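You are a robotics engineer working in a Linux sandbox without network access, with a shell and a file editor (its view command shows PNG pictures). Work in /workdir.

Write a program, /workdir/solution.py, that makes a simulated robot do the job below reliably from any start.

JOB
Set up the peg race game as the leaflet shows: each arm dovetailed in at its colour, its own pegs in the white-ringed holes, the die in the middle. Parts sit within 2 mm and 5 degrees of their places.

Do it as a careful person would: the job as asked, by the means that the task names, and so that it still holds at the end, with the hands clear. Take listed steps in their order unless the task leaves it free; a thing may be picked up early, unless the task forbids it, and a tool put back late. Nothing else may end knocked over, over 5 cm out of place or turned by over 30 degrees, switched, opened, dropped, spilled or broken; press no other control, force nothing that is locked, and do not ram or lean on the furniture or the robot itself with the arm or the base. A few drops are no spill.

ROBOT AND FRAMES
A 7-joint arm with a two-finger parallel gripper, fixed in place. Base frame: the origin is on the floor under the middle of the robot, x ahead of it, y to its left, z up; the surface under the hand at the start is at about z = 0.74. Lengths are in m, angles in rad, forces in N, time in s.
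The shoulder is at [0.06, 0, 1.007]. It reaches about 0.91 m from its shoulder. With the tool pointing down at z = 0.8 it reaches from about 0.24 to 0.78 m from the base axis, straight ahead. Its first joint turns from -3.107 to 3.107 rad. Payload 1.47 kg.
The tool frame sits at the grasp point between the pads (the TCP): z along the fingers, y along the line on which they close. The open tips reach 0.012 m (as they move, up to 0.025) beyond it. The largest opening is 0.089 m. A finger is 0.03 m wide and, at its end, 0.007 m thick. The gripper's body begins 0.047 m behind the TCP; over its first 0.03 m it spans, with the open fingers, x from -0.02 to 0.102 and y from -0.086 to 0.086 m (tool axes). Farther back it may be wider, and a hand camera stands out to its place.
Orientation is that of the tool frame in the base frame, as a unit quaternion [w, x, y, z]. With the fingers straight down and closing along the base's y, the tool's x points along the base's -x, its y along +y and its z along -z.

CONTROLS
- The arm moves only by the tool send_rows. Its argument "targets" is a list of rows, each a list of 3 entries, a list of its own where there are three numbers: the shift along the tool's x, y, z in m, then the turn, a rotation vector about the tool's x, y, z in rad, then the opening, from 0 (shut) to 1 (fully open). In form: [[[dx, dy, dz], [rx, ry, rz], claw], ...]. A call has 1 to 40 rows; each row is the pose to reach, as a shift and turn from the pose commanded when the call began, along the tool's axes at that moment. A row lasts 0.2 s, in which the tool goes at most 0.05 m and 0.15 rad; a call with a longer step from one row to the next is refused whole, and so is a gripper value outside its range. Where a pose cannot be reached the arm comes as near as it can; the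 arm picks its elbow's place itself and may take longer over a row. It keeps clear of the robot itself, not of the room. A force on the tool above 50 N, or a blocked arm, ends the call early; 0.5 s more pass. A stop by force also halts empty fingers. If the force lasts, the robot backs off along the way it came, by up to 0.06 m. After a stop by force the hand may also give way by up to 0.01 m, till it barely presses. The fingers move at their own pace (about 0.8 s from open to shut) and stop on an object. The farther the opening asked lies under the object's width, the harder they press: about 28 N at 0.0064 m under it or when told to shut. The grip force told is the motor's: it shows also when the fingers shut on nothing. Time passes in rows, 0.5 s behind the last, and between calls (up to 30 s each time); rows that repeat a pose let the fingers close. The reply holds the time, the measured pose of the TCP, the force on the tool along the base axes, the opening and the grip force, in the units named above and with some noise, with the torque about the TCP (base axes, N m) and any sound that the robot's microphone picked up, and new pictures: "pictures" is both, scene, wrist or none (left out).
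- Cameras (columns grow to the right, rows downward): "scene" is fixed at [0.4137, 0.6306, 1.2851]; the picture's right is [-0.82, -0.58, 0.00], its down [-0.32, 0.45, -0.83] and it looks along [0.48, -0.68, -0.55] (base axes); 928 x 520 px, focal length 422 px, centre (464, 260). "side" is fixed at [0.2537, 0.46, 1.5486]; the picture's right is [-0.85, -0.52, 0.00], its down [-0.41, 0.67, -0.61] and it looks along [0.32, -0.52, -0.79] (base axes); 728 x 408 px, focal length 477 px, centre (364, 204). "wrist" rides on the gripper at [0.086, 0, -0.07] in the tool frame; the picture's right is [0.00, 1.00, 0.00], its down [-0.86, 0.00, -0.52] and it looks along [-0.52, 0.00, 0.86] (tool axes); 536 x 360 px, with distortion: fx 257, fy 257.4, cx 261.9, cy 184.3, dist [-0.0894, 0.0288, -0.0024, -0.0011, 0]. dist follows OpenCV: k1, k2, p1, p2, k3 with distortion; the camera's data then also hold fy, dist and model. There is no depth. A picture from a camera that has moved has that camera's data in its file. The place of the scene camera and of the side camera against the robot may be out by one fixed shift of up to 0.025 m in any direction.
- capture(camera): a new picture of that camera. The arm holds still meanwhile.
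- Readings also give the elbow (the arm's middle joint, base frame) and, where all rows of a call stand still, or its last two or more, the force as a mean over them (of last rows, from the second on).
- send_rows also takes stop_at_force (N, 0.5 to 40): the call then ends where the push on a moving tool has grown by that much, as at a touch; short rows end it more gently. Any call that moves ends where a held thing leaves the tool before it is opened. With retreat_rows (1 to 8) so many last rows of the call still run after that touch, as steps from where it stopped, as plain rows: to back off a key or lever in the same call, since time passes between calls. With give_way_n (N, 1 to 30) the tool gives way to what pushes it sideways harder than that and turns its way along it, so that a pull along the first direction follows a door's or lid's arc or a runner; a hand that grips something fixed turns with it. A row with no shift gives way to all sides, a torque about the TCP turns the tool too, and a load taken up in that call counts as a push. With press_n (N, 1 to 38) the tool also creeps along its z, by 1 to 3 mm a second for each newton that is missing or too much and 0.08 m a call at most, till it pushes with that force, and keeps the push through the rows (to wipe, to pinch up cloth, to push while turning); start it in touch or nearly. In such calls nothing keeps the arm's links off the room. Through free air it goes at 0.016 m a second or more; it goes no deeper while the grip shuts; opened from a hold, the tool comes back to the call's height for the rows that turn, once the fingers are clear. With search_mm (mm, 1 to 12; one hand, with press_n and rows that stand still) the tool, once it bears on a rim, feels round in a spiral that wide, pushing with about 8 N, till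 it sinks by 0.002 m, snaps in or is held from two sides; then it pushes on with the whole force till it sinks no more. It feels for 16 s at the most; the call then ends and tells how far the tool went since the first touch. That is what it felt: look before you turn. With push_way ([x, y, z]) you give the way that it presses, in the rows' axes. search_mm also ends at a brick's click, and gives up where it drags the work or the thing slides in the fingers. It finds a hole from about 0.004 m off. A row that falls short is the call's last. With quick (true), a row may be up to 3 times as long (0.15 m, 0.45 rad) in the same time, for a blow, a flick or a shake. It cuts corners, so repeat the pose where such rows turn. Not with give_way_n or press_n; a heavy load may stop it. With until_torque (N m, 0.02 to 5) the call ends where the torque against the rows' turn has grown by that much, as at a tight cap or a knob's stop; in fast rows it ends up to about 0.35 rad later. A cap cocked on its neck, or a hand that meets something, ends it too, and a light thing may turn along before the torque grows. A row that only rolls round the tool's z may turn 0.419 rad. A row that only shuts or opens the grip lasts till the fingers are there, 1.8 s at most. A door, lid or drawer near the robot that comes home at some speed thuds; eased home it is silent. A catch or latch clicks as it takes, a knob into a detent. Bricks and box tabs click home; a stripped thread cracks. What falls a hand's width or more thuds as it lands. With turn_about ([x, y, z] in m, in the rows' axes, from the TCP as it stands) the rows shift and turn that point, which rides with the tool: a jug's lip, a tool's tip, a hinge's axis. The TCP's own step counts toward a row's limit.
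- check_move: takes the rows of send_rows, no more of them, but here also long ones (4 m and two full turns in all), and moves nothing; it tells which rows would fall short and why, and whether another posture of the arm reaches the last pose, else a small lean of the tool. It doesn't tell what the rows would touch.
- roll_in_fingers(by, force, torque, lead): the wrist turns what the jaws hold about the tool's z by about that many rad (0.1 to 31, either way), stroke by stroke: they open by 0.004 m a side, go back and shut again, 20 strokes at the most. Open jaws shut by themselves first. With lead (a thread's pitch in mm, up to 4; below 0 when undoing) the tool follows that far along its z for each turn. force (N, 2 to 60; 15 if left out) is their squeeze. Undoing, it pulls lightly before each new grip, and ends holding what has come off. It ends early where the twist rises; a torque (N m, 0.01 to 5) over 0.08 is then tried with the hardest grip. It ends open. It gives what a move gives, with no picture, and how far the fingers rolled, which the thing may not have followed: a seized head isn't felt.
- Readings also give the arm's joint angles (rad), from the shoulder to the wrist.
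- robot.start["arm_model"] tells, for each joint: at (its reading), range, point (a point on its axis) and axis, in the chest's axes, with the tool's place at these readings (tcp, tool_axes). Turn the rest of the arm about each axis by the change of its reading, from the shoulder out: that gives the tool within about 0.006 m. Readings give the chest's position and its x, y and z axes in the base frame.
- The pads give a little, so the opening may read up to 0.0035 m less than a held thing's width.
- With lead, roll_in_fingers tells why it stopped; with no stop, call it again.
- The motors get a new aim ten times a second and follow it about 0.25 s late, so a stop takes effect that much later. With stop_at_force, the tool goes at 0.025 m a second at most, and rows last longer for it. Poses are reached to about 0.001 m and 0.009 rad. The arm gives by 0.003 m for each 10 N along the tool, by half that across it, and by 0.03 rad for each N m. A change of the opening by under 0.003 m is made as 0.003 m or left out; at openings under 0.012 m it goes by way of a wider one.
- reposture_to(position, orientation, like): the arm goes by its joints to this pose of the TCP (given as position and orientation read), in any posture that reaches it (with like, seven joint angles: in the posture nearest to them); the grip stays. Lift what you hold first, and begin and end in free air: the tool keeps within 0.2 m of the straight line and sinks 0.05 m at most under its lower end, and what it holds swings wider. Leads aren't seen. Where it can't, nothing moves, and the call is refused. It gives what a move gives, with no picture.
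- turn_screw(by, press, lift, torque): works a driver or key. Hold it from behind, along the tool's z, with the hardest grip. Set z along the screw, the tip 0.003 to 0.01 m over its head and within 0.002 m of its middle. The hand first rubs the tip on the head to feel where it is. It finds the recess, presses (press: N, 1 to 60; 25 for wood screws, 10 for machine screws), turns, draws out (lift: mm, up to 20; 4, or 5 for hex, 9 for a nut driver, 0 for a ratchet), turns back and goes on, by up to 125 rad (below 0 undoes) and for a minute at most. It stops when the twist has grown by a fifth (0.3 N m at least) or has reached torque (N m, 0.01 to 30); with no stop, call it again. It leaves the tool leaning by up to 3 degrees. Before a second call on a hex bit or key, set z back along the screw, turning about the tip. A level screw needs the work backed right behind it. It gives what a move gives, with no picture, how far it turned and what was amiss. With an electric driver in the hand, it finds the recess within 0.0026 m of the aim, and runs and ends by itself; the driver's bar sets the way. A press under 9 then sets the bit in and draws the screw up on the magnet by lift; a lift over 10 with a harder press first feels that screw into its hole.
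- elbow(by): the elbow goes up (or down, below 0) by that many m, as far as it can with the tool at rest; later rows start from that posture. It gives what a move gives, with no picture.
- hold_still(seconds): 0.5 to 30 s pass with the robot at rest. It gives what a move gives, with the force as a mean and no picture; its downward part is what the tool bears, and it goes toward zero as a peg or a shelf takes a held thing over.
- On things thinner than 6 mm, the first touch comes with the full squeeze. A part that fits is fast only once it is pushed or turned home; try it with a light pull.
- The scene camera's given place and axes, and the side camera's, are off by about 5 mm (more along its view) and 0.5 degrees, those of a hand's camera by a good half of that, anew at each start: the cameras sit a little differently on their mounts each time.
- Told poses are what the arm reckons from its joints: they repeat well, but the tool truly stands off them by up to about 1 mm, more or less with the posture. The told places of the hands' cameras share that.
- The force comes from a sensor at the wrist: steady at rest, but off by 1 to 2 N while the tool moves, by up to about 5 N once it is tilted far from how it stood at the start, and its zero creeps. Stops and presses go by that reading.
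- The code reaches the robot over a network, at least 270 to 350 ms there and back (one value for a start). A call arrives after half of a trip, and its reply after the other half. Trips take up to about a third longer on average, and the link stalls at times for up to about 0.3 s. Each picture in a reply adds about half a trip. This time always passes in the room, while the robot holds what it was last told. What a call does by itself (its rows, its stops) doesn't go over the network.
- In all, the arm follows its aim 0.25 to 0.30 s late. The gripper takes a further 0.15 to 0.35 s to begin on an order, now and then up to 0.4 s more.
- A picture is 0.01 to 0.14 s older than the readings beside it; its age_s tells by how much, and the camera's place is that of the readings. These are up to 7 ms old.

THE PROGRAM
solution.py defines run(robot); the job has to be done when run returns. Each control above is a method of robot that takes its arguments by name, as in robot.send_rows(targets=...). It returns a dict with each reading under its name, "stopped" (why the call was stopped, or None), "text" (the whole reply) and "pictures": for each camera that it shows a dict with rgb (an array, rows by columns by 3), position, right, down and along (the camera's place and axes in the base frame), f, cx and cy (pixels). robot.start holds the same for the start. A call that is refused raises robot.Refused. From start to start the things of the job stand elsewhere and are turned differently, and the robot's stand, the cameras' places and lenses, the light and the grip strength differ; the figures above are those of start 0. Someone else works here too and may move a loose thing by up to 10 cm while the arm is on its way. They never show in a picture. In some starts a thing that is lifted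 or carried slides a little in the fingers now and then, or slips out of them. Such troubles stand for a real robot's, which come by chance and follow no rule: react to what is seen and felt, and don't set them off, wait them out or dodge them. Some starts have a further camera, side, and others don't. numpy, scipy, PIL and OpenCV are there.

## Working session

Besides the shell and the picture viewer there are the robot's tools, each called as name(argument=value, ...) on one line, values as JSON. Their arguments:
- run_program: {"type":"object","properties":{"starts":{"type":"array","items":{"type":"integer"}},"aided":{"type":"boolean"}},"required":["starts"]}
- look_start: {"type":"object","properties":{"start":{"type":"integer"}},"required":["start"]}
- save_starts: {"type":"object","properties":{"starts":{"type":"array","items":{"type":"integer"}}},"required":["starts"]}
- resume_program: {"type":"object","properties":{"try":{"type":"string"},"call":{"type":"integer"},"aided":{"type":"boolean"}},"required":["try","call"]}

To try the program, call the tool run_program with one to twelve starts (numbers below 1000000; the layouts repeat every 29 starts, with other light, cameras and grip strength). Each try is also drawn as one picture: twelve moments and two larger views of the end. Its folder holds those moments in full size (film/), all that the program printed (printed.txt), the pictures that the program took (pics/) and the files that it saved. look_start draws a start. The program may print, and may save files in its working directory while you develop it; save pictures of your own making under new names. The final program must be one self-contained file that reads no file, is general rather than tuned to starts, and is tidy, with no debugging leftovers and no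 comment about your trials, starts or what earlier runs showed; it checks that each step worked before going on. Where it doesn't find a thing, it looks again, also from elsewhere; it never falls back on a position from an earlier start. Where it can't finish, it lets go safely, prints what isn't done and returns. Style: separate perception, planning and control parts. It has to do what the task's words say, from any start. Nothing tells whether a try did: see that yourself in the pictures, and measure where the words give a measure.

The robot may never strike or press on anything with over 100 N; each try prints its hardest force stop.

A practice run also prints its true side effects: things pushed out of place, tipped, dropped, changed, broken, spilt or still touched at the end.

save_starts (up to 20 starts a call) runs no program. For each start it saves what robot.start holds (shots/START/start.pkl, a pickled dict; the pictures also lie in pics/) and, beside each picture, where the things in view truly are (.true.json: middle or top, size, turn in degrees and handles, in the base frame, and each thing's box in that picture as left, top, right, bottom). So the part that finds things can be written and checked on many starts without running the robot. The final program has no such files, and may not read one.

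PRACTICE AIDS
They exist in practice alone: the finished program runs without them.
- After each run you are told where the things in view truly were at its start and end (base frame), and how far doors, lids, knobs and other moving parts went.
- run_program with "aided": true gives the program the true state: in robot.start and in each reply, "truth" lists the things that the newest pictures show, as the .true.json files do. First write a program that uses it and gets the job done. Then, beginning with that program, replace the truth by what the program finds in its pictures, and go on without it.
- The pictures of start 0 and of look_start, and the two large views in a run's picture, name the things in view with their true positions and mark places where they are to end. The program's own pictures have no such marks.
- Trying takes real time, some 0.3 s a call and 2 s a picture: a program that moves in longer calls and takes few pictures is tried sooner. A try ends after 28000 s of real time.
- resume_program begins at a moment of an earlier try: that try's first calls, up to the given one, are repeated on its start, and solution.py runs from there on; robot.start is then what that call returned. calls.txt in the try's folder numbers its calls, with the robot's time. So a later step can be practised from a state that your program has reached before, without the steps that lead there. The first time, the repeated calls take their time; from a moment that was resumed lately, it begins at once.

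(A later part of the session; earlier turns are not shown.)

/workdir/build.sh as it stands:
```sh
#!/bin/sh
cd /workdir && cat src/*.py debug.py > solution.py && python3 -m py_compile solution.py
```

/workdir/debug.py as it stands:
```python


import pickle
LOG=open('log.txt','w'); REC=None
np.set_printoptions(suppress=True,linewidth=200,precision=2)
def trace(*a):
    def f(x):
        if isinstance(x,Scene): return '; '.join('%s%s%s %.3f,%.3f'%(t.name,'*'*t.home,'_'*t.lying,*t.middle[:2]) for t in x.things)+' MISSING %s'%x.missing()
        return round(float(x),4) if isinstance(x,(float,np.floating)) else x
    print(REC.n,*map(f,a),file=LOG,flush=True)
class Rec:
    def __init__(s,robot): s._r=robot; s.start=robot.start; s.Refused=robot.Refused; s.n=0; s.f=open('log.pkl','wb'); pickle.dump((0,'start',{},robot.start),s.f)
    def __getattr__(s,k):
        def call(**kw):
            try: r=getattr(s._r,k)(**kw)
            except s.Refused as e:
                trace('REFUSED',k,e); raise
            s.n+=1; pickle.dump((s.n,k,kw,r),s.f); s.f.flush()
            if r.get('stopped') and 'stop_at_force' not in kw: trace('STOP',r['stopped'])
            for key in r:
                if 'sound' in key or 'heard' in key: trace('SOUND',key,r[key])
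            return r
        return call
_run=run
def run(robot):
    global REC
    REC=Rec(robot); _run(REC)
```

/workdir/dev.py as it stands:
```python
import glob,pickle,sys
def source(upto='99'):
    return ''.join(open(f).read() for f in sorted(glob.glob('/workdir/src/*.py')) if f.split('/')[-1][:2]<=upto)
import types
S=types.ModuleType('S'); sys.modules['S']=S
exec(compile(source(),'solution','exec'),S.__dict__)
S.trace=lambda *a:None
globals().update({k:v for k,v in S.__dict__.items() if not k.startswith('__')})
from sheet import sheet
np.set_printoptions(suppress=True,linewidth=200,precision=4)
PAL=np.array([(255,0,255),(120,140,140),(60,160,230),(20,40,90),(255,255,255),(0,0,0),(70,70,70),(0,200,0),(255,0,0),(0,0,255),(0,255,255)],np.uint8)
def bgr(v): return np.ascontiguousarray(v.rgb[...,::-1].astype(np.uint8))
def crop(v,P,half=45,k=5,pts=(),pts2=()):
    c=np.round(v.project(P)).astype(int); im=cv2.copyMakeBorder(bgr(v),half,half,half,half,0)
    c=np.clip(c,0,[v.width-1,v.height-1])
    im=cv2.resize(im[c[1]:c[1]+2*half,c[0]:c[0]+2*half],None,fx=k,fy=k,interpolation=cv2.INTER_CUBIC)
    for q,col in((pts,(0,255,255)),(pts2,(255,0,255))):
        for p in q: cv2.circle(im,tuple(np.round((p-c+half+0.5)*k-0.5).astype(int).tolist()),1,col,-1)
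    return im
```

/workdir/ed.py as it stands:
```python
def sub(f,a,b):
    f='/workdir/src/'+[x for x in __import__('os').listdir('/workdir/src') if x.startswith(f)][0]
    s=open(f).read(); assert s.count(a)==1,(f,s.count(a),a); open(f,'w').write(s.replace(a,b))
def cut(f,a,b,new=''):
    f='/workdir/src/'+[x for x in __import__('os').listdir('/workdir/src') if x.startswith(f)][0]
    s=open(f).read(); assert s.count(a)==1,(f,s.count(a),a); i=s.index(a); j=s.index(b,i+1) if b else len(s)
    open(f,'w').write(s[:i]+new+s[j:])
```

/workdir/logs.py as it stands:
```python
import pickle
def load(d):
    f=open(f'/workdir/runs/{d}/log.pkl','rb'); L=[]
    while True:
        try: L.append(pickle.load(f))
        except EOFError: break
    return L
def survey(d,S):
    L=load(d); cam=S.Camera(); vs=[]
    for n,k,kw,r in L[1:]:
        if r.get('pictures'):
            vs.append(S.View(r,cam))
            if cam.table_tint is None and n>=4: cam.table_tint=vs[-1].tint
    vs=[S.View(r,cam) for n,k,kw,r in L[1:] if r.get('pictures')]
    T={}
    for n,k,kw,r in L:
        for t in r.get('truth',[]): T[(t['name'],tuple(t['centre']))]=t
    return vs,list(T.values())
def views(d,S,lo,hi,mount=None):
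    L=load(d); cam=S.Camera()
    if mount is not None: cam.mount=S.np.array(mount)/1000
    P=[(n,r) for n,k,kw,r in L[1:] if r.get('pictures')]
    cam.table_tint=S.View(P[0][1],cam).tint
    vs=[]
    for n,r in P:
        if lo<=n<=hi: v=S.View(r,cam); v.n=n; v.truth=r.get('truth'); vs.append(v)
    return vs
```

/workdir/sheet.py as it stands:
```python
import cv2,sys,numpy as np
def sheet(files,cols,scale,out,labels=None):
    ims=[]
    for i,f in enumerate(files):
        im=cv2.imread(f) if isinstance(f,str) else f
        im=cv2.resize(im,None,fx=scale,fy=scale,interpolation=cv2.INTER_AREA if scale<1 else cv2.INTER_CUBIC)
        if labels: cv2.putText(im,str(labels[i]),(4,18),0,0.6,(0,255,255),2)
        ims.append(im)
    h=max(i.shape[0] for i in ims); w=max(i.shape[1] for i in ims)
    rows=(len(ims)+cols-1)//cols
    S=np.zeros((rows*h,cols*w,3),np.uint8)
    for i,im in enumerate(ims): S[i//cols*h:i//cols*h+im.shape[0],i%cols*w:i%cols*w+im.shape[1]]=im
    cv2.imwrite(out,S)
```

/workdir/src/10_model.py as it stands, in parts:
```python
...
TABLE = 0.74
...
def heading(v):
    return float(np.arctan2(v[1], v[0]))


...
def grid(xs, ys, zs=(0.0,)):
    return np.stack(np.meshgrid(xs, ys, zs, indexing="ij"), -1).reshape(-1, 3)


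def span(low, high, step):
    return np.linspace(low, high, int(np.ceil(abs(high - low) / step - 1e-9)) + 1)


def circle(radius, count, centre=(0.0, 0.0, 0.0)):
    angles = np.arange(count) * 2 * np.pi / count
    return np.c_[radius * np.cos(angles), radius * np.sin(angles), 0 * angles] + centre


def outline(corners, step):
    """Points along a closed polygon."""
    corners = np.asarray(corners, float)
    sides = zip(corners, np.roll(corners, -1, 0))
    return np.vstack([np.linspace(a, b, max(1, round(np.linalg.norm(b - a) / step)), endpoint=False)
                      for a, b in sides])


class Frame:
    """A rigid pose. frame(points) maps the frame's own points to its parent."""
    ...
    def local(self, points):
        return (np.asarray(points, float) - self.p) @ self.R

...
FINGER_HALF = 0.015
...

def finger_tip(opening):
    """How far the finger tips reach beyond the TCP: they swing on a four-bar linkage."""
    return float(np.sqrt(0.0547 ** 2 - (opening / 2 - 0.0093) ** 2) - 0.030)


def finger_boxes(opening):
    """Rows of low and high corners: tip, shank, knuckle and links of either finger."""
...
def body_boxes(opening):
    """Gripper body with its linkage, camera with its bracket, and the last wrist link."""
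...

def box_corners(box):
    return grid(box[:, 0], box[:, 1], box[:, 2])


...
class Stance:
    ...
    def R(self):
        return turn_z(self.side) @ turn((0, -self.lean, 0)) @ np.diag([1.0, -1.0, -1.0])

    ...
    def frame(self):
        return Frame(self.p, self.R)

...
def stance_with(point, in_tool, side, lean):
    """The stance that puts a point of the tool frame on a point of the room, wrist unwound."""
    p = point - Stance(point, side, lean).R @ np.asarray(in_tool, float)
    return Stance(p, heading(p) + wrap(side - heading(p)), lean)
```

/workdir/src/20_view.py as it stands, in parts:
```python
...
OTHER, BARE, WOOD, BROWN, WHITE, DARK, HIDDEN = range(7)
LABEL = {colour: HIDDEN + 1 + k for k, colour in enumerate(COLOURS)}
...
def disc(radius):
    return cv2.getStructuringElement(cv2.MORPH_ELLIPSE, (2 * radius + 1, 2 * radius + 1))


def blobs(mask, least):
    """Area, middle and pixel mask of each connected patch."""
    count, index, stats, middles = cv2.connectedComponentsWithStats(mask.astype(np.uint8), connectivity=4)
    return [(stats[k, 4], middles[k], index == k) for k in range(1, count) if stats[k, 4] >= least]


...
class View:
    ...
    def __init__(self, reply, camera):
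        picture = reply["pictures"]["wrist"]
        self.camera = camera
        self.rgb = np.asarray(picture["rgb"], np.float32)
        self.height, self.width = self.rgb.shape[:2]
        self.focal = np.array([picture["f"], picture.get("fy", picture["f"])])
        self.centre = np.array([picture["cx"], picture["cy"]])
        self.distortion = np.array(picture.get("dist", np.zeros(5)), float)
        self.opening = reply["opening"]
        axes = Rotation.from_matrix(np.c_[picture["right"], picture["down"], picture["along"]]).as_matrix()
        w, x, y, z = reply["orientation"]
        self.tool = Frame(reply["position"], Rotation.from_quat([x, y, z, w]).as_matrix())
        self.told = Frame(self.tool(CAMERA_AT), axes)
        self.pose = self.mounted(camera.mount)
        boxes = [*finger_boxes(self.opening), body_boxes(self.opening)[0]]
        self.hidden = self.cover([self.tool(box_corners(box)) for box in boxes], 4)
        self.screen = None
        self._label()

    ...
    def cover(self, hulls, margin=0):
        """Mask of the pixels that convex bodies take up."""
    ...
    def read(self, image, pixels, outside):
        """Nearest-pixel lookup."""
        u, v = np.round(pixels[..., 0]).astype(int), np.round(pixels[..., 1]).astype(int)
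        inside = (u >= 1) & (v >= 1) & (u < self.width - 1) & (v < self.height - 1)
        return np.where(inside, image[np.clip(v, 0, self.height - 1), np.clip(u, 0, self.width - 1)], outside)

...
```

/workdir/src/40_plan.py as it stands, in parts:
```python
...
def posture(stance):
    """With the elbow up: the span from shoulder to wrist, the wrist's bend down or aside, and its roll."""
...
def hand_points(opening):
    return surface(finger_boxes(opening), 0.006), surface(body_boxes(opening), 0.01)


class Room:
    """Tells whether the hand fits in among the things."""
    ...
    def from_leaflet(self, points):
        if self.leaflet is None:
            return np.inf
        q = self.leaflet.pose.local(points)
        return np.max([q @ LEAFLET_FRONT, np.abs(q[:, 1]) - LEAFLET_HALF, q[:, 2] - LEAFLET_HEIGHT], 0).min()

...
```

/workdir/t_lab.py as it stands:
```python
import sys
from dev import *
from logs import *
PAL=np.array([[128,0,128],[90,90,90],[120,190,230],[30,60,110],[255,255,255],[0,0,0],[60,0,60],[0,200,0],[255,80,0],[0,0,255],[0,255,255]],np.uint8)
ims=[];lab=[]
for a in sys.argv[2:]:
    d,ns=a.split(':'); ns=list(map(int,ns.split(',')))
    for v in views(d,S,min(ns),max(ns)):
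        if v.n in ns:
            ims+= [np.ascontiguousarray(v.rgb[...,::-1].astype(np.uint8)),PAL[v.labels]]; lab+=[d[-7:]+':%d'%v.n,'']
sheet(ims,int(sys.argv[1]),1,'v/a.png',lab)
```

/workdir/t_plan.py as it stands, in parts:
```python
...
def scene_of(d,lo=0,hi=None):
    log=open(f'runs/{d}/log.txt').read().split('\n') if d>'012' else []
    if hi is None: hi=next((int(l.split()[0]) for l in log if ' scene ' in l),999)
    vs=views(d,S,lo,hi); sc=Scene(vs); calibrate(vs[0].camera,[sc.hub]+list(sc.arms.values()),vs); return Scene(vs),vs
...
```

run_program(starts=[0], aided=true)

```text
start 0: the program ran to its end; ended at 46 s after 29 calls; force stops 0; side effects: none; picture: runs/017_start0/film.png
truly, at the start (base frame, m): game hub middle [0.527, -0.041, 0.749], turned -29.0 degrees; game arm middle [0.415, 0.087, 0.749], turned -76.0 degrees; game arm middle [0.525, -0.364, 0.749], turned 123.0 degrees; game arm middle [0.528, -0.178, 0.749], turned -43.0 degrees; game arm middle [0.433, 0.221, 0.749], turned -112.0 degrees; game peg middle [0.543, 0.271, 0.759], turned 71.0 degrees; game peg middle [0.626, 0.319, 0.759], turned 120.0 degrees; game peg middle [0.65, 0.116, 0.764], turned -112.0 degrees; game peg middle [0.774, 0.203, 0.759], turned -136.0 degrees; game peg middle [0.657, -0.212, 0.759], turned -166.0 degrees; game peg middle [0.631, -0.107, 0.759], turned 139.0 degrees; game peg middle [0.632, -0.344, 0.764], turned -94.0 degrees; game peg middle [0.629, -0.38, 0.764], turned -94.0 degrees; game die middle [0.642, -0.455, 0.749], turned 57.0 degrees; peg block middle [0.633, -0.326, 0.749], turned -94.0 degrees
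truly, at the end (base frame, m): game hub middle [0.527, -0.041, 0.749], turned -29.0 degrees; game arm middle [0.415, 0.087, 0.749], turned -76.0 degrees; game arm middle [0.525, -0.364, 0.749], turned 123.0 degrees; game arm middle [0.528, -0.178, 0.749], turned -43.0 degrees; game arm middle [0.433, 0.221, 0.749], turned -112.0 degrees; game peg middle [0.543, 0.271, 0.759], turned 71.0 degrees; game peg middle [0.626, 0.319, 0.759], turned 120.0 degrees; game peg middle [0.65, 0.116, 0.764], turned -112.0 degrees; game peg middle [0.774, 0.203, 0.759], turned -136.0 degrees; game peg middle [0.657, -0.212, 0.759], turned -166.0 degrees; game peg middle [0.631, -0.107, 0.759], turned 139.0 degrees; game peg middle [0.632, -0.344, 0.764], turned -94.0 degrees; game peg middle [0.629, -0.38, 0.764], turned -94.0 degrees; game die middle [0.642, -0.455, 0.749], turned 57.0 degrees; scrap tray middle [0.615, 0.55, 0.751], turned -90.0 degrees; rusty bearing middle [0.485, 0.55, 0.747], turned -90.0 degrees
[0.55812 0.42618 1.11971]
True
False
True
```

```bash
cd /workdir && ./build.sh; cat > t_grip.py <<'E'
from dev import *
out=pickle.load(open('runs/017_start0/out.pkl','rb'))
ims=[]
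for h,r in [out[i] for i in (1,3,9,11)]:
    c=r['pictures']['scene']; w,x,y,z=h['orientation']; T=Frame(h['position'],Rotation.from_quat([x,y,z,w]).as_matrix())
    C=Frame(c['position'],np.c_[c['right'],c['down'],c['along']])
    k=2.5
    im=cv2.resize(np.ascontiguousarray(np.clip(255*(np.asarray(c['rgb'])[...,::-1]/255.)**0.6,0,255).astype(np.uint8)),None,fx=k,fy=k,interpolation=cv2.INTER_CUBIC)
    pr=lambda P:((lambda q:q[:,:2]/q[:,2:]*c['f']+(c['cx'],c['cy']))(C.local(P))+0.5)*k
    for b in np.concatenate([finger_boxes(h['opening']),body_boxes(h['opening'])[:1]]):
        for p in pr(T(outline([(0,b[0,1],b[0,2]),(0,b[1,1],b[0,2]),(0,b[1,1],b[1,2]),(0,b[0,1],b[1,2])],0.002))): cv2.circle(im,tuple(np.round(p).astype(int).tolist()),1,(0,0,255),-1)
    m=np.round(pr(T([(0,0,-0.05)]))[0]).astype(int)
    im=cv2.copyMakeBorder(im,400,400,400,400,0)
    ims.append(im[m[1]+400-280:m[1]+400+280,m[0]:m[0]+800]); print(h['opening'],C.local(T.p),T.R.T@C.R[:,2])
cv2.imwrite('v/a.png',np.vstack([np.hstack(ims[:2]),np.hstack(ims[2:])]))
E
python3 t_grip.py
```

```text
0.0219 [-0.0001  0.0502  0.3328] [0.9965 0.0032 0.083 ]
0.0887 [-0.      0.0498  0.3332] [0.9965 0.0032 0.083 ]
0.0224 [0.0002 0.0499 0.3335] [-0.9964  0.0007  0.0847]
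0.0887 [0.0002 0.0498 0.3333] [-0.9964  0.0007  0.0847]
```

View /workdir/v/a.png

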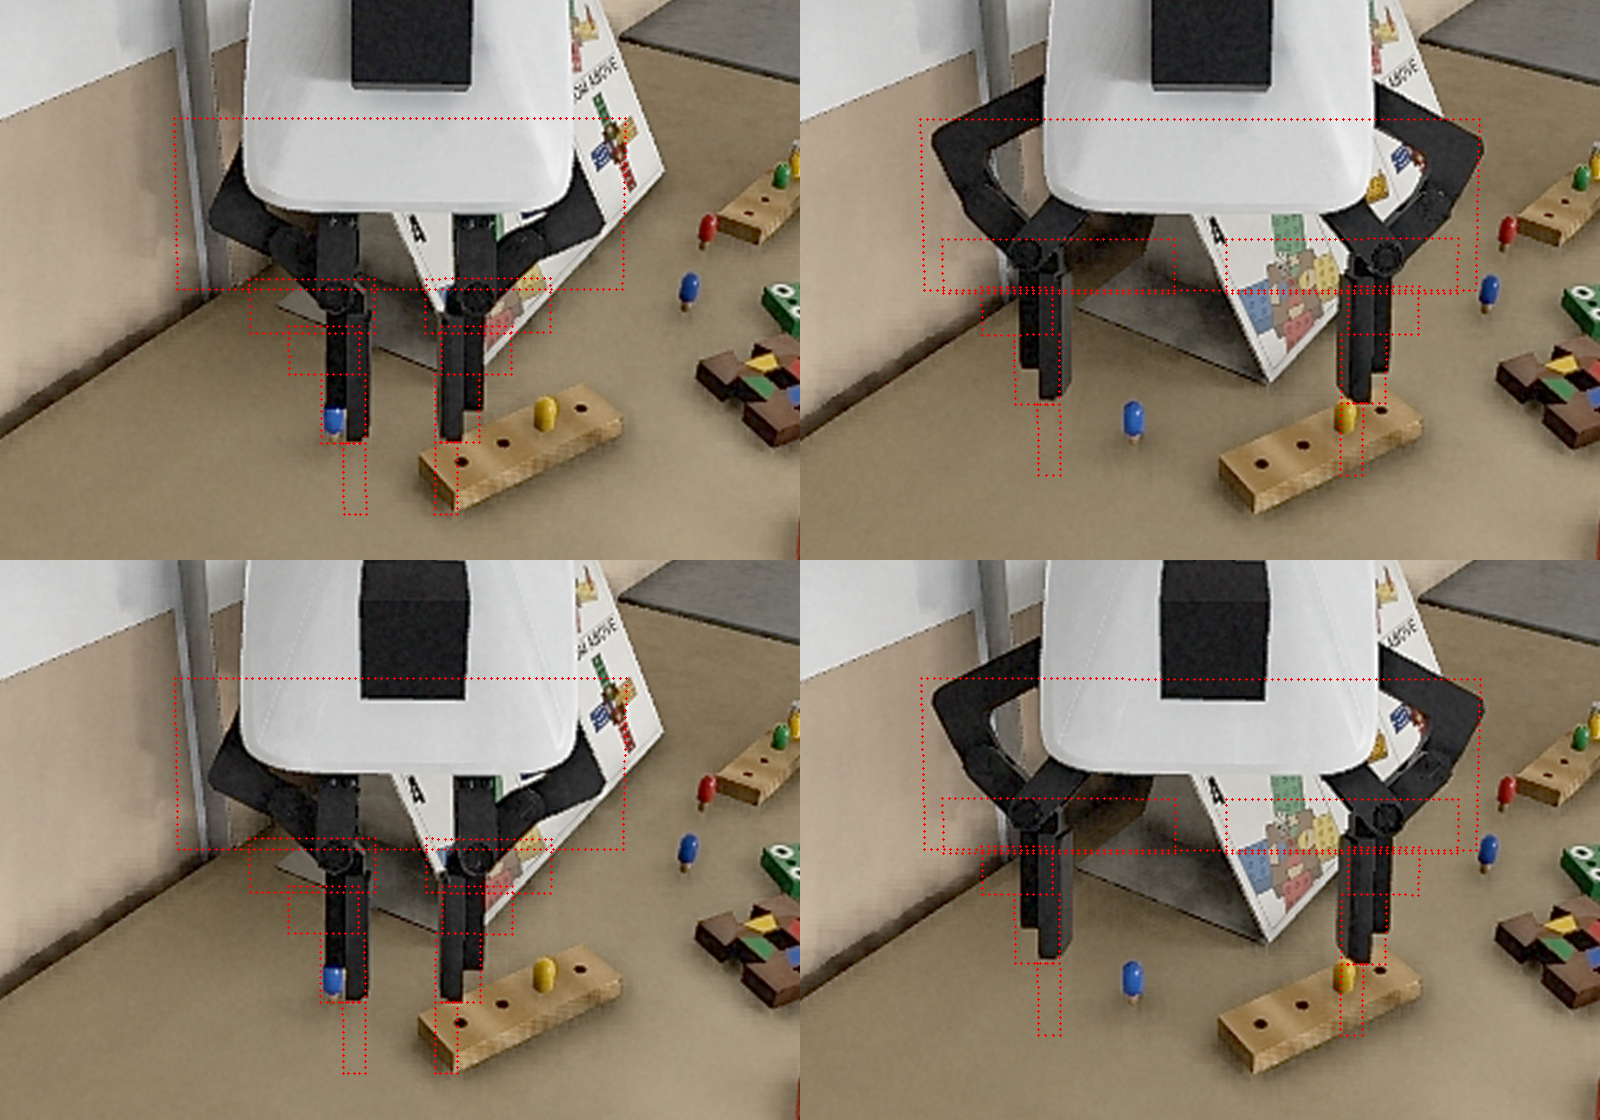

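```bash
cd /workdir && python3 - <<'E'
from ed import *
cut('10','def finger_tip(opening):','def box_corners','''def swing(opening):
    """The fingers ride on four-bar linkages; this is the angle of the links from the tool's axis."""
    return np.arcsin((opening / 2 - 0.0093) / 0.0547)


def finger_tip(opening):
    """How far the finger tips reach beyond the TCP."""
    return float(0.0547 * np.cos(swing(opening)) - 0.030)


def finger_boxes(opening):
    """Rows of low and high corners: pad, rib, knuckle and links of either finger."""
    tip, y = finger_tip(opening), opening / 2
    right = np.array([
        [[-FINGER_HALF, y, tip - 0.045], [FINGER_HALF, y + 0.007, tip]],
        [[-0.011, y, tip - 0.045], [0.011, y + 0.013, tip - 0.010]],
        [[-0.016, y + 0.002, tip - 0.060], [0.016, y + 0.020, tip - 0.038]],
        [[-0.016, 0.008, tip - 0.075], [0.016, y + 0.036, tip - 0.054]]])
    left = right.copy()
    left[:, :, 1] = -right[:, ::-1, 1]
    return np.concatenate([right, left])


def body_boxes(opening):
    """The linkages' elbows, the gripper's nose, the camera with its bracket, the body and the last wrist link."""
    wide, front = 0.035 + 0.057 * np.sin(swing(opening) + 0.48), 0.057 * np.cos(swing(opening) + 0.48) - 0.091
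    return np.array([
        [[-0.014, -wide, -0.100], [0.014, wide, front]],
        [[-0.020, -0.052, -0.100], [0.020, 0.052, -0.047]],
        [[0.020, -0.030, -0.110], [0.102, 0.030, -0.047]],
        [[0.020, -0.030, -0.160], [0.112, 0.030, -0.065]],
        [[-0.040, -0.056, -0.160], [0.040, 0.056, -0.070]],
        [[-0.048, -0.048, -0.300], [0.048, 0.048, -0.160]]])


''')
sub('20','body_boxes(self.opening)[0]]','*body_boxes(self.opening)[:2]]')
E
cat > t_hand.py <<'E'
from dev import *
from logs import *
ims=[]
for d,n in (('016_start77',6),('016_start77',25),('016_start77',43),('016_start77',147)):
    v=[v for v in views(d,S,n,n+3,[2.5,1.5,2.5,-3.7,2.3,0.5])][0]
    im=np.clip(255*(bgr(v)/255.)**0.5,0,255).astype(np.uint8)
    im=cv2.resize(im,None,fx=1.5,fy=1.5)
    m=cv2.resize(v.cover([v.tool(box_corners(b)) for b in [*finger_boxes(v.opening),*body_boxes(v.opening)[:2]]]).astype(np.uint8),None,fx=1.5,fy=1.5)
    cv2.drawContours(im,cv2.findContours(m,cv2.RETR_LIST,cv2.CHAIN_APPROX_NONE)[0],-1,(0,0,255),1)
    ims.append(im); print(v.opening)
cv2.imwrite('v/a.png',np.vstack([np.hstack(ims[:2]),np.hstack(ims[2:])]))
E
python3 t_hand.py
cat > t_far2.py <<'E'
from t_plan import *
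for d in sys.argv[1:]:
    sc,vs=scene_of(d)
    peg=min([p for p in sc.pegs if sc.leaflet.pose.local(p.middle)[0]>0],key=lambda p:abs(sc.leaflet.pose.local(p.middle)[1])); print(d,peg.middle, sc.leaflet.pose.local(peg.middle))
    room=Room(sc,[peg]); pts=np.vstack(hand_points(0.022)); tip=finger_tip(0.0146)
    axis=peg.pose(grid((0,),(0,),span(0.014,0.032,0.0005)))
    for lean in np.arange(0.9,1.35,0.1):
      best=[]
      for xp in span(-0.011,0.011,0.002):
        for zp in (0.004,0.006,0.008):
          for w in np.arange(-1.0,-0.5,0.02):
            s=stance_with(peg.pose((0,0,0.028)),(xp,0,tip-zp),heading(peg.middle)+w,lean)
            r,b,ro=posture(s)
            if r>0.645 or b<0.1: continue
            q=s.frame.local(axis); L=0.5*np.sum((np.abs(q[:,0])<0.0125)&(q[:,2]<tip-0.0025))
            P=s.frame(pts)
            best.append((round(room.from_leaflet(P)*1000,1),round(xp,3),zp,round(w,2),L,round(r,3),round(P[:,2].min()-TABLE,3)))
      print('%.1f'%lean,*[max((b for b in best if b[4]>=L),default=None) for L in (5,8,12)],sep='  ')
E
python3 t_far2.py 016_start73 015_start59 | sed 's/np.float64//g'
```

```text
0.0116
0.0468
0.0647
0.0279
016_start73 [0.8599 0.2528 0.766 ] [0.1209 0.2464 0.026 ]
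0.9  ((2.2), (0.009), 0.004, (-0.76), (6.5), (0.643), (0.007))  ((1.4), (0.009), 0.006, (-0.76), (10.0), (0.644), (0.005))  ((0.7), (0.009), 0.008, (-0.76), (13.0), (0.645), (0.004))
1.0  ((5.5), (0.009), 0.004, (-0.78), (7.0), (0.642), (0.006))  ((5.2), (0.011), 0.006, (-0.78), (8.0), (0.643), (0.003))  ((4.4), (0.011), 0.008, (-0.78), (12.0), (0.644), (0.002))
1.1  ((9.2), (0.011), 0.004, (-0.8), (5.0), (0.644), (0.003))  ((8.3), (0.011), 0.006, (-0.8), (9.5), (0.645), (0.002))  ((5.9), (0.011), 0.008, (-0.78), (14.0), (0.643), (0.001))
1.2  ((10.6), (0.011), 0.004, (-0.8), (6.0), (0.644), (0.002))  ((10.3), (0.009), 0.004, (-0.8), (8.0), (0.644), (0.004))  ((7.8), (0.009), 0.006, (-0.78), (13.5), (0.642), (0.003))
1.3  ((10.1), (0.011), 0.004, (-0.78), (7.5), (0.643), (0.002))  ((9.8), (0.009), 0.004, (-0.78), (9.5), (0.643), (0.004))  ((9.2), (0.011), 0.006, (-0.78), (15.0), (0.644), (0.001))
015_start59 [0.8579 0.2284 0.766 ] [0.0987 0.2515 0.026 ]
0.9  ((13.9), (0.009), 0.004, (-0.82), (6.5), (0.643), (0.007))  ((13.1), (0.009), 0.006, (-0.82), (10.0), (0.644), (0.005))  ((12.2), (0.009), 0.008, (-0.82), (13.0), (0.645), (0.004))
1.0  ((18.4), (0.009), 0.004, (-0.84), (7.0), (0.643), (0.006))  ((18.1), (0.011), 0.006, (-0.84), (8.0), (0.644), (0.003))  ((17.1), (0.011), 0.008, (-0.84), (12.0), (0.645), (0.002))
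1.1  ((20.9), (0.011), 0.004, (-0.84), (5.0), (0.642), (0.003))  ((19.9), (0.011), 0.006, (-0.84), (9.5), (0.643), (0.002))  ((18.9), (0.011), 0.008, (-0.84), (14.0), (0.644), (0.001))
1.2  ((22.5), (0.011), 0.004, (-0.84), (6.0), (0.643), (0.002))  ((22.1), (0.009), 0.004, (-0.84), (8.0), (0.643), (0.004))  ((21.1), (0.009), 0.006, (-0.84), (13.5), (0.644), (0.003))
1.3  ((23.2), (0.007), 0.004, (-0.84), (10.0), (0.645), (0.006))  ((23.2), (0.007), 0.004, (-0.84), (10.0), (0.645), (0.006))  ((21.1), (0.011), 0.006, (-0.82), (15.0), (0.643), (0.001))
```

View /workdir/v/a.png

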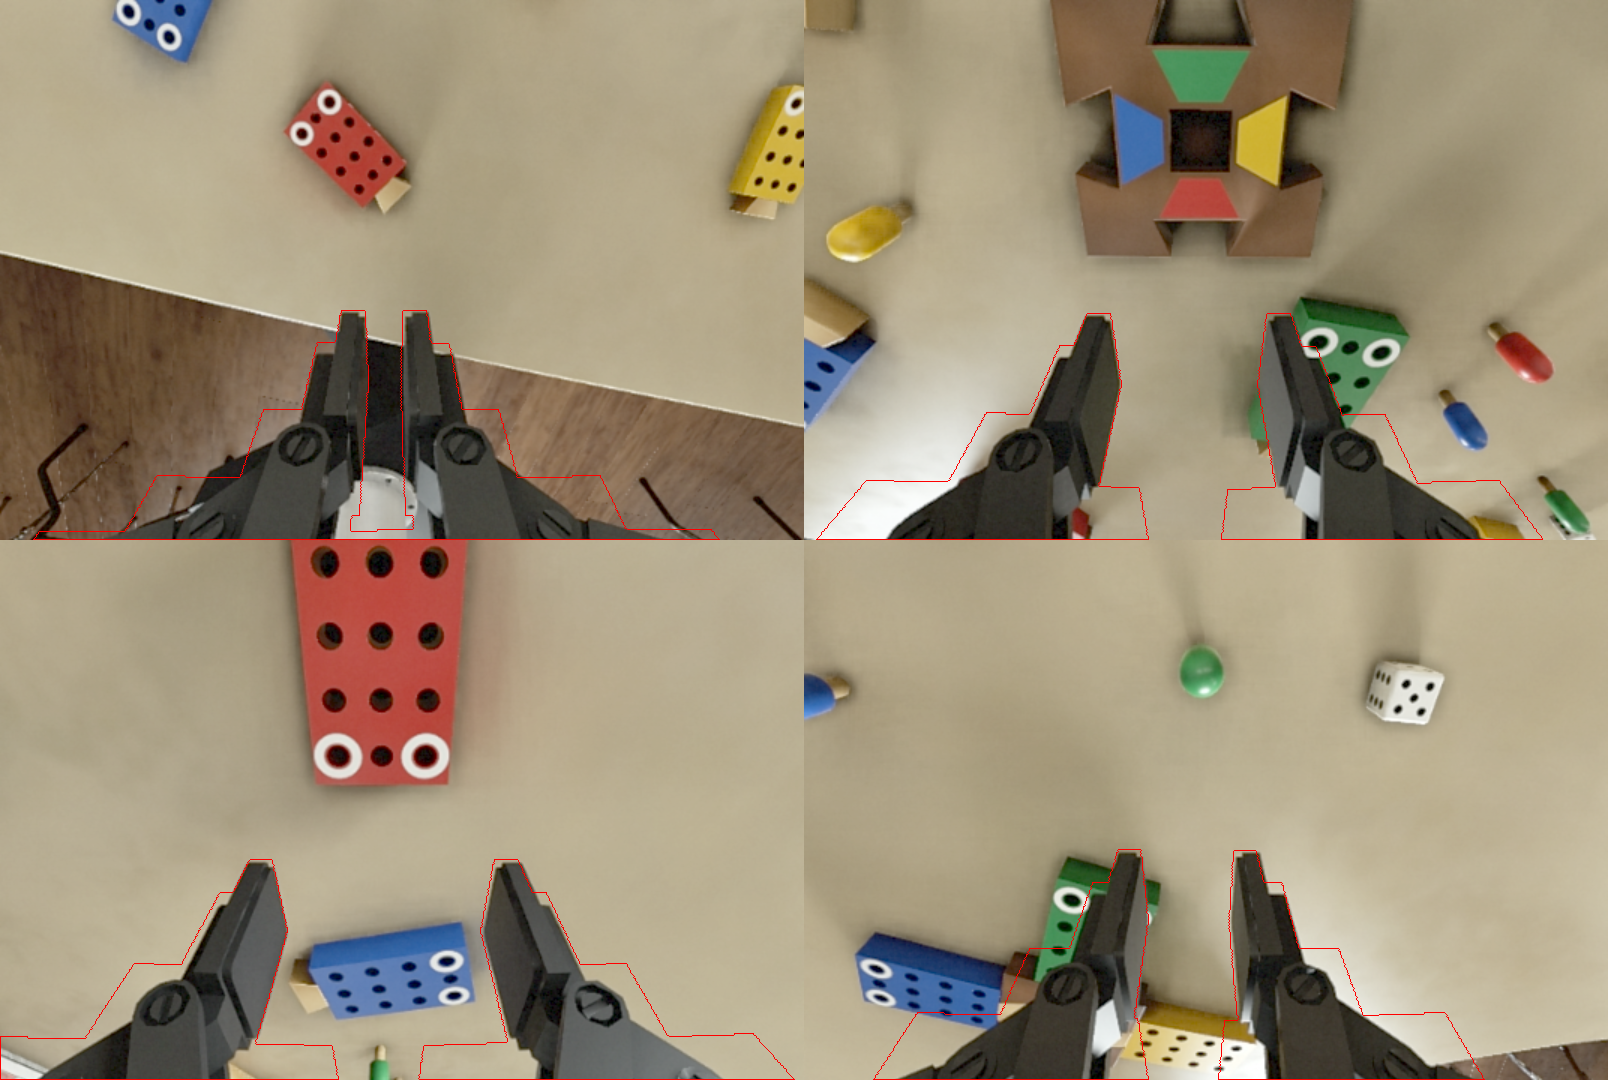

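```bash
cd /workdir && sed -i 's/\[\[-0.011, y, tip - 0.045\], \[0.011, y + 0.013, tip - 0.010\]\]/[[-0.009, y, tip - 0.045], [0.009, y + 0.013, tip - 0.010]]/' src/10_model.py && grep -vE " (elbow|grip|held|entry|lead-in|examine) " runs/016_start83/log.txt | tail -32 | cut -c1-900 | sed 's/scene.*block/scene block/'; python3 t_lab.py 4 016_start83:284,286,288,290,345,383
```

```text
256 seat [ 0.37 -0.55  0.1 ] [0.1, 0.1, 0.0] True
261 move blue peg take -0.3 0.15 put -0.4 0.15 0.0276 0 40
263 locate blue peg [ 1.95 -0.32  0.  ] 0.9248
270 locate blue arm [0.4 0.8 0. ] 1.0
277 seat [ 0.63 -0.41 -0.3 ] [0.1, 0.3, -0.1] True
282 move yellow peg take -0.3 0.3 put 0.8 0.3 0.0276 0 40
284 locate yellow peg None None
290 inspect (True, array([ 0.71, -0.34,  0.75]), 0.643212155825037)
290 no move yellow peg 0
290 no move yellow peg 0
291 move die take 0.4 0.0 put -0.7 0.0 0.032 0 40
293 locate die [0.64 0.27 0.  ] 0.8548
300 locate hub [-0.09 -0.68  0.  ] 1.0
310 seat [ 0.79 -0.43 -0.1 ] [-0.1, 0.4, 0.2] True
314 no move yellow peg 0
314 no move yellow peg 0
340 scene block 0.683,-0.289; green peg* 0.268,-0.271; green peg* 0.279,-0.302; blue peg* 0.413,-0.364; blue peg* 0.444,-0.353; red peg* 0.507,-0.218; red peg* 0.495,-0.187; yellow peg* 0.362,-0.125; yellow peg 0.707,-0.336; die* 0.387,-0.245 MISSING []
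341 move yellow peg take -0.3 0.3 put -2.4 0.3 0.0276 3 41
345 locate yellow peg None None
351 inspect (True, array([ 0.71, -0.34,  0.75]), 0.665645129585972)
351 no move yellow peg 0
351 no move yellow peg 0
379 scene block 0.684,-0.289; green peg* 0.268,-0.271; green peg* 0.279,-0.302; blue peg* 0.413,-0.364; blue peg* 0.444,-0.353; red peg* 0.507,-0.218; red peg* 0.495,-0.187; yellow peg* 0.362,-0.125; yellow peg 0.707,-0.336; die* 0.387,-0.245 MISSING []
380 move yellow peg take 0.6 0.3 put 0.9 0.3 0.0276 6 41
383 locate yellow peg None None
389 inspect None
389 SETBACK the yellow peg is not where it was
410 scene block -0.317,0.120; green peg* 0.268,-0.271; green peg* 0.279,-0.302; blue peg* 0.413,-0.364; blue peg* 0.444,-0.353; red peg* 0.507,-0.218; red peg* 0.495,-0.187; yellow peg* 0.362,-0.125; yellow peg 0.707,-0.336; die* 0.387,-0.245 MISSING []
411 move yellow peg take 0.3 0.15 put -2.2 0.15 0.0276 9 41
413 locate yellow peg [ 1.32 -0.1   0.  ] 0.6046
421 locate yellow arm [0.15 0.12 0.  ] 0.9891
428 seat [ 0.44  0.08 -0.11] [0.0, 0.3, 0.0] True
```

View /workdir/v/a.png

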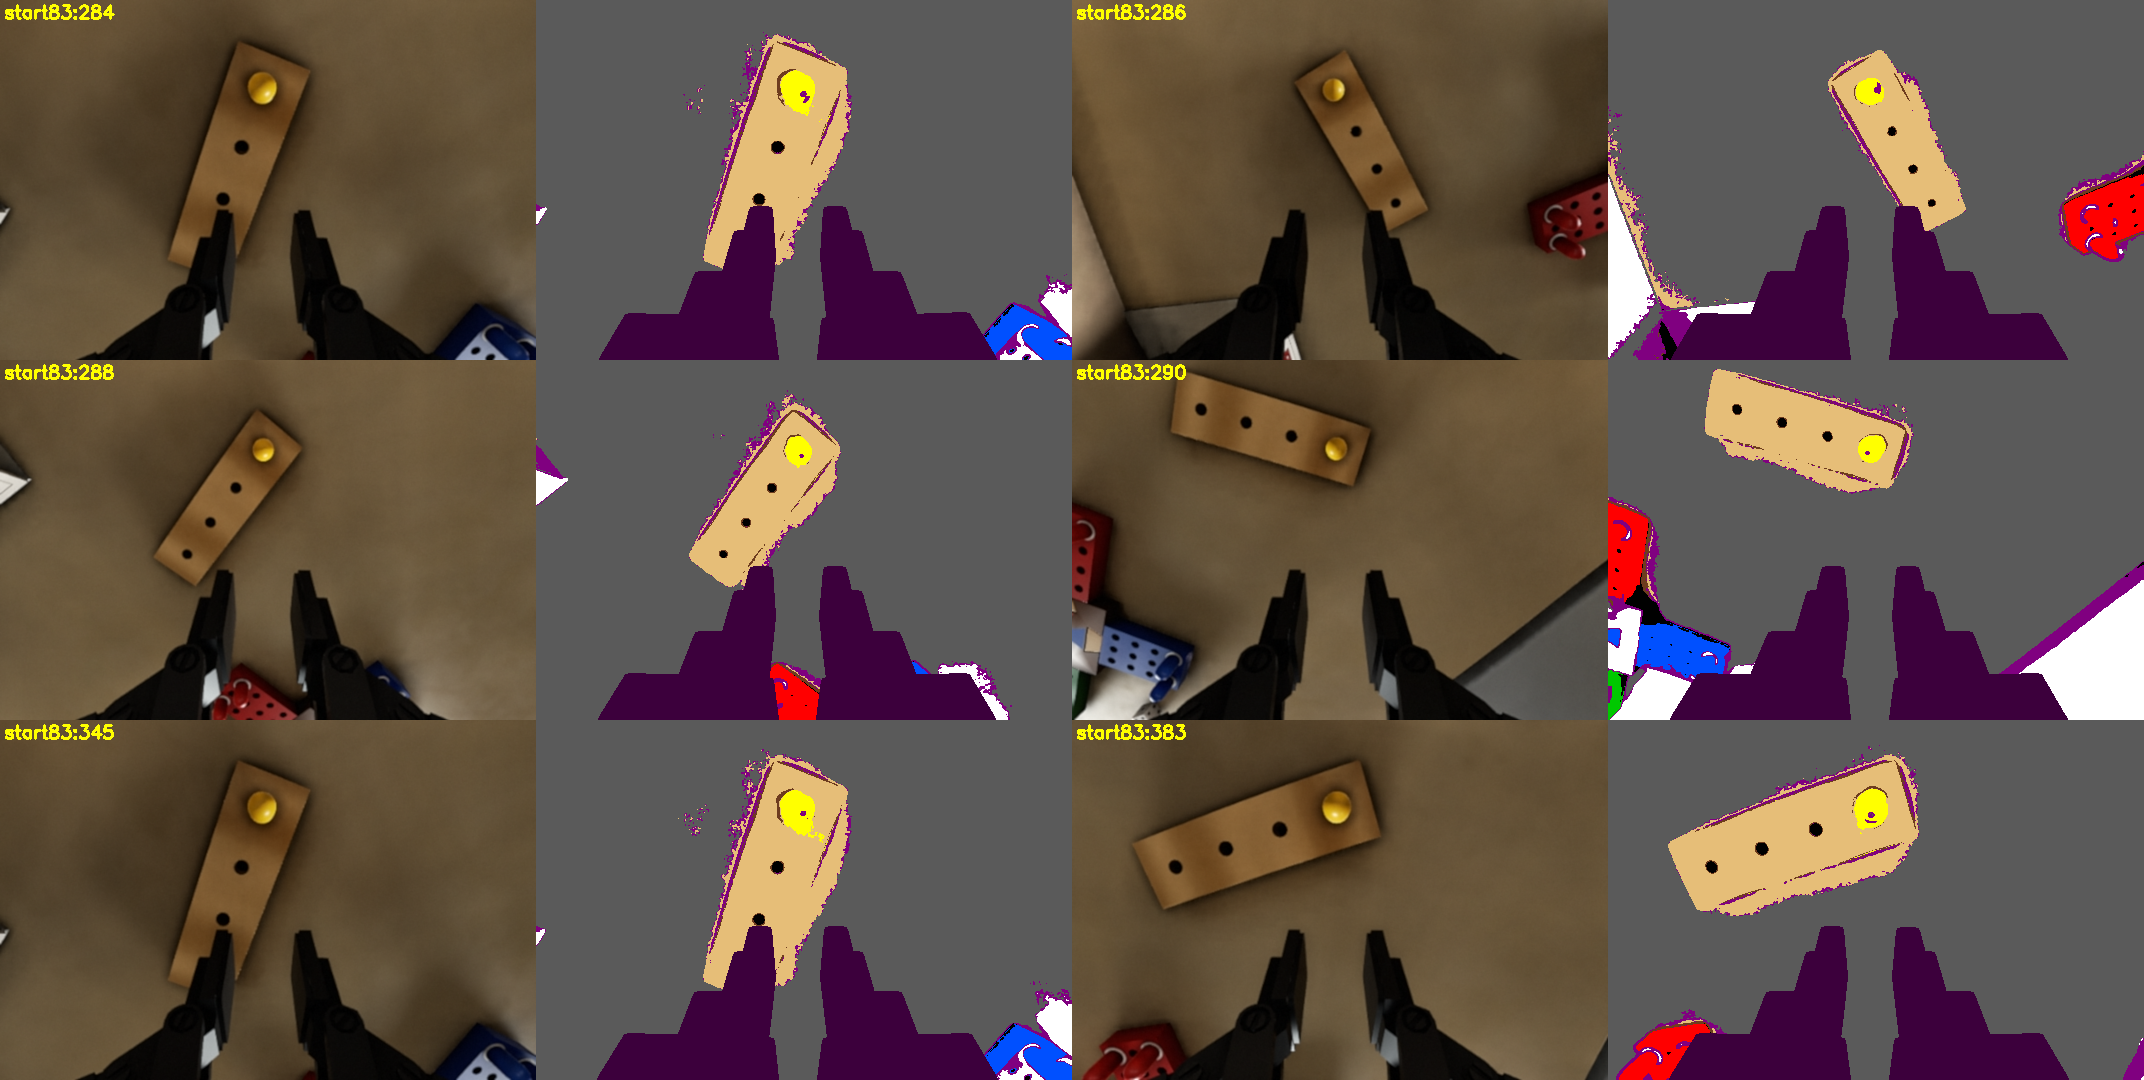

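```bash
cd /workdir && cat > t_dbg.py <<'E'
from dev import *
from logs import *
def uv(v):
    soft=np.log(cv2.GaussianBlur(v.rgb,(0,0),0.7)+6); t=soft[...,(0,2)]-soft[...,1:2]-v.tint
    return t[...,0],t[...,1]
v=views('016_start83',S,284,284)[0]
u,w=uv(v)
np.set_printoptions(precision=2)
print(v.rgb[88,238:290:3].T); print(u[88,238:290:3]); print(w[88,238:290:3]); print(v.light[88,238:290:3])
print(v.rgb[66:120:3,266].T); print(u[66:120:3,266]); print(w[66:120:3,266]); print(v.light[66:120:3,266])
import re,os
for d in sorted(os.listdir('runs')):
    if d[:3] not in('014','015','016'): continue
    log=open(f'runs/{d}/log.txt').read()
    out=[]
    for n,s in re.findall(r'(\d+) locate yellow peg \[.*\] (.*)',log)[:3]:
        v=views(d,S,int(n),int(n))[0]; u,w=uv(v)
        m=(v.labels==LABEL['yellow']); 
        b=min(blobs(m,200),key=lambda b:np.linalg.norm(b[1]-(262,90)),default=None)
        if b is None: continue
        core=cv2.erode(b[2].astype(np.uint8),disc(5)).astype(bool)
        wood=v.labels==WOOD
        out.append('%s v %.2f..%.2f wood %s'%(s[:4],*np.percentile(w[core],(50,85)),np.percentile(w[wood],(2,30)).round(2) if wood.sum()>3000 else ''))
    print(d,*out,sep=' | ')
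E
python3 t_dbg.py
```

```text
[[ 83.  71.  59.  70. 136. 133. 133. 155. 182. 202. 212. 219. 224.  92.  84. 102. 113. 119.]
 [ 53.  45.  37.  42.  89.  86.  86. 109. 135. 157. 172. 180. 187.  63.  56.  69.  77.  81.]
 [ 24.  19.  14.   2.  11.   6.   5.  14.  18.  22.  27.  24.  37.   6.  25.  33.  37.  40.]]
[ 0.21  0.22  0.24  0.26  0.21  0.22  0.21  0.15  0.1   0.05  0.01 -0.   -0.01  0.13  0.18  0.17  0.16  0.17]
[-0.32 -0.36 -0.44 -1.18 -1.33 -1.73 -1.69 -1.4  -1.4  -1.37 -1.29 -1.44 -1.13 -1.1  -0.34 -0.29 -0.29 -0.27]
[-0.32 -0.47 -0.67 -0.54  0.02 -0.02 -0.    0.18  0.36  0.48  0.56  0.58  0.62 -0.19 -0.29 -0.11 -0.01  0.05]
[[ 98.  89. 104. 133. 127. 140. 176. 198. 215. 247. 236. 228. 195.  55.  66.  78.  87.  93.]
 [ 68.  62.  71.  87.  81.  93. 127. 154. 179. 223. 207. 194. 167.  30.  39.  46.  52.  57.]
 [ 35.  31.  27.  14.   5.   7.  12.  18.  53. 147.  98.  52.  66.   0.  11.  15.  18.  21.]]
[ 0.15  0.15  0.16  0.2   0.23  0.19  0.12  0.06 -0.01 -0.09 -0.06 -0.04 -0.03  0.3   0.29  0.29  0.28  0.27]
[-0.23 -0.26 -0.5  -1.14 -1.62 -1.69 -1.66 -1.52 -0.75 -0.09 -0.37 -0.82 -0.57 -1.26 -0.62 -0.56 -0.51 -0.48]
[-0.13 -0.21 -0.11  0.02 -0.05  0.05  0.29  0.45  0.64  0.92  0.81  0.7   0.53 -0.77 -0.61 -0.45 -0.34 -0.27]
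014_start0 | 0.80 v -1.52..-1.23 wood [-0.4  -0.32] | 0.62 v -1.52..-1.25 wood [-0.41 -0.27]
014_start34 | 0.84 v -1.49..-1.38 wood [-0.36 -0.25] | 0.81 v -1.60..-1.51 wood [-0.35 -0.27] | 0.85 v -1.52..-0.91 wood 
014_start37 | 0.87 v -1.50..-1.03 wood [-0.37 -0.24] | 0.87 v -1.47..-1.02 wood  | 0.67 v -1.39..-1.18 wood [-0.48 -0.22]
014_start41 | 0.88 v -1.56..-1.38 wood  | 0.81 v -1.54..-1.34 wood [-0.36 -0.25]
015_start59 | 0.87 v -1.49..-1.00 wood [-0.35 -0.22] | 0.88 v -1.56..-1.33 wood [-0.38 -0.26]
015_start60 | 0.81 v -1.59..-1.38 wood [-0.41 -0.33] | 0.88 v -1.54..-1.24 wood [-0.36 -0.24]
015_start61 | 0.84 v -1.45..-1.11 wood  | 0.85 v -1.43..-1.21 wood [-0.33 -0.23]
015_start62 | 0.88 v -1.53..-1.17 wood [-0.42 -0.17] | 0.84 v -1.48..-1.33 wood 
015_start63 | 0.89 v -1.51..-1.30 wood [-0.35 -0.25] | 0.87 v -1.61..-1.48 wood [-0.39 -0.31] | 0.86 v -1.24..-0.80 wood 
015_start64 | 0.86 v -1.49..-1.21 wood [-0.45 -0.18] | 0.81 v -1.39..-1.24 wood 
015_start65 | 0.85 v -1.52..-1.33 wood [-0.3  -0.22] | 0.77 v -1.51..-1.33 wood [-0.5 -0.2]
015_start67 | 0.82 v -1.55..-1.22 wood [-0.36 -0.24] | 0.85 v -1.55..-1.26 wood [-0.34 -0.22]
015_start68 | 0.81 v -1.40..-1.25 wood [-0.38 -0.23] | 0.83 v -1.37..-1.27 wood [-0.33 -0.26]
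015_start69 | 0.92 v -1.56..-1.02 wood [-0.39 -0.26] | 0.88 v -1.44..-1.19 wood [-0.47 -0.26]
015_start71 | 0.87 v -1.58..-1.35 wood [-0.41 -0.31] | 0.84 v -1.57..-1.32 wood 
015_start72 | 0.83 v -1.44..-1.04 wood [-0.37 -0.2 ] | 0.83 v -1.41..-1.26 wood [-0.32 -0.2 ]
016_start73 | 0.91 v -1.54..-1.14 wood  | 0.83 v -1.53..-1.42 wood [-0.4  -0.29]
016_start74 | 0.86 v -1.46..-1.07 wood [-0.33 -0.22] | 0.87 v -1.35..-1.10 wood [-0.41 -0.26]
016_start75 | 0.86 v -1.48..-0.99 wood [-0.31 -0.21] | 0.74 v -1.39..-1.28 wood 
016_start76 | 0.88 v -1.60..-1.16 wood [-0.39 -0.21] | 0.86 v -1.62..-1.51 wood [-0.4  -0.16] | 0.89 v -1.57..-1.23 wood [-0.36 -0.26]
016_start77 | 0.86 v -1.49..-1.07 wood  | 0.85 v -1.48..-1.06 wood  | 0.83 v -1.48..-1.05 wood 
016_start78 | 0.76 v -1.63..-1.47 wood [-0.39 -0.28] | 0.91 v -1.37..-0.98 wood [-0.38 -0.31]
016_start79 | 0.84 v -1.39..-1.04 wood [-0.48 -0.21] | 0.85 v -1.38..-1.30 wood [-0.32 -0.23]
016_start80 | 0.89 v -1.38..-0.98 wood [-0.32 -0.22] | 0.89 v -1.33..-1.12 wood [-0.35 -0.26]
016_start81 | 0.86 v -1.64..-1.42 wood [-0.36 -0.22] | 0.76 v -1.62..-1.46 wood [-0.37 -0.22]
016_start82 | 0.94 v -1.46..-1.07 wood [-0.38 -0.27] | 0.65 v -1.54..-1.35 wood [-0.44 -0.3 ]
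016_start83 | 0.71 v -1.65..-1.44 wood [-0.39 -0.32] | 0.60 v -1.60..-1.34 wood [-0.45 -0.28]
016_start88
```

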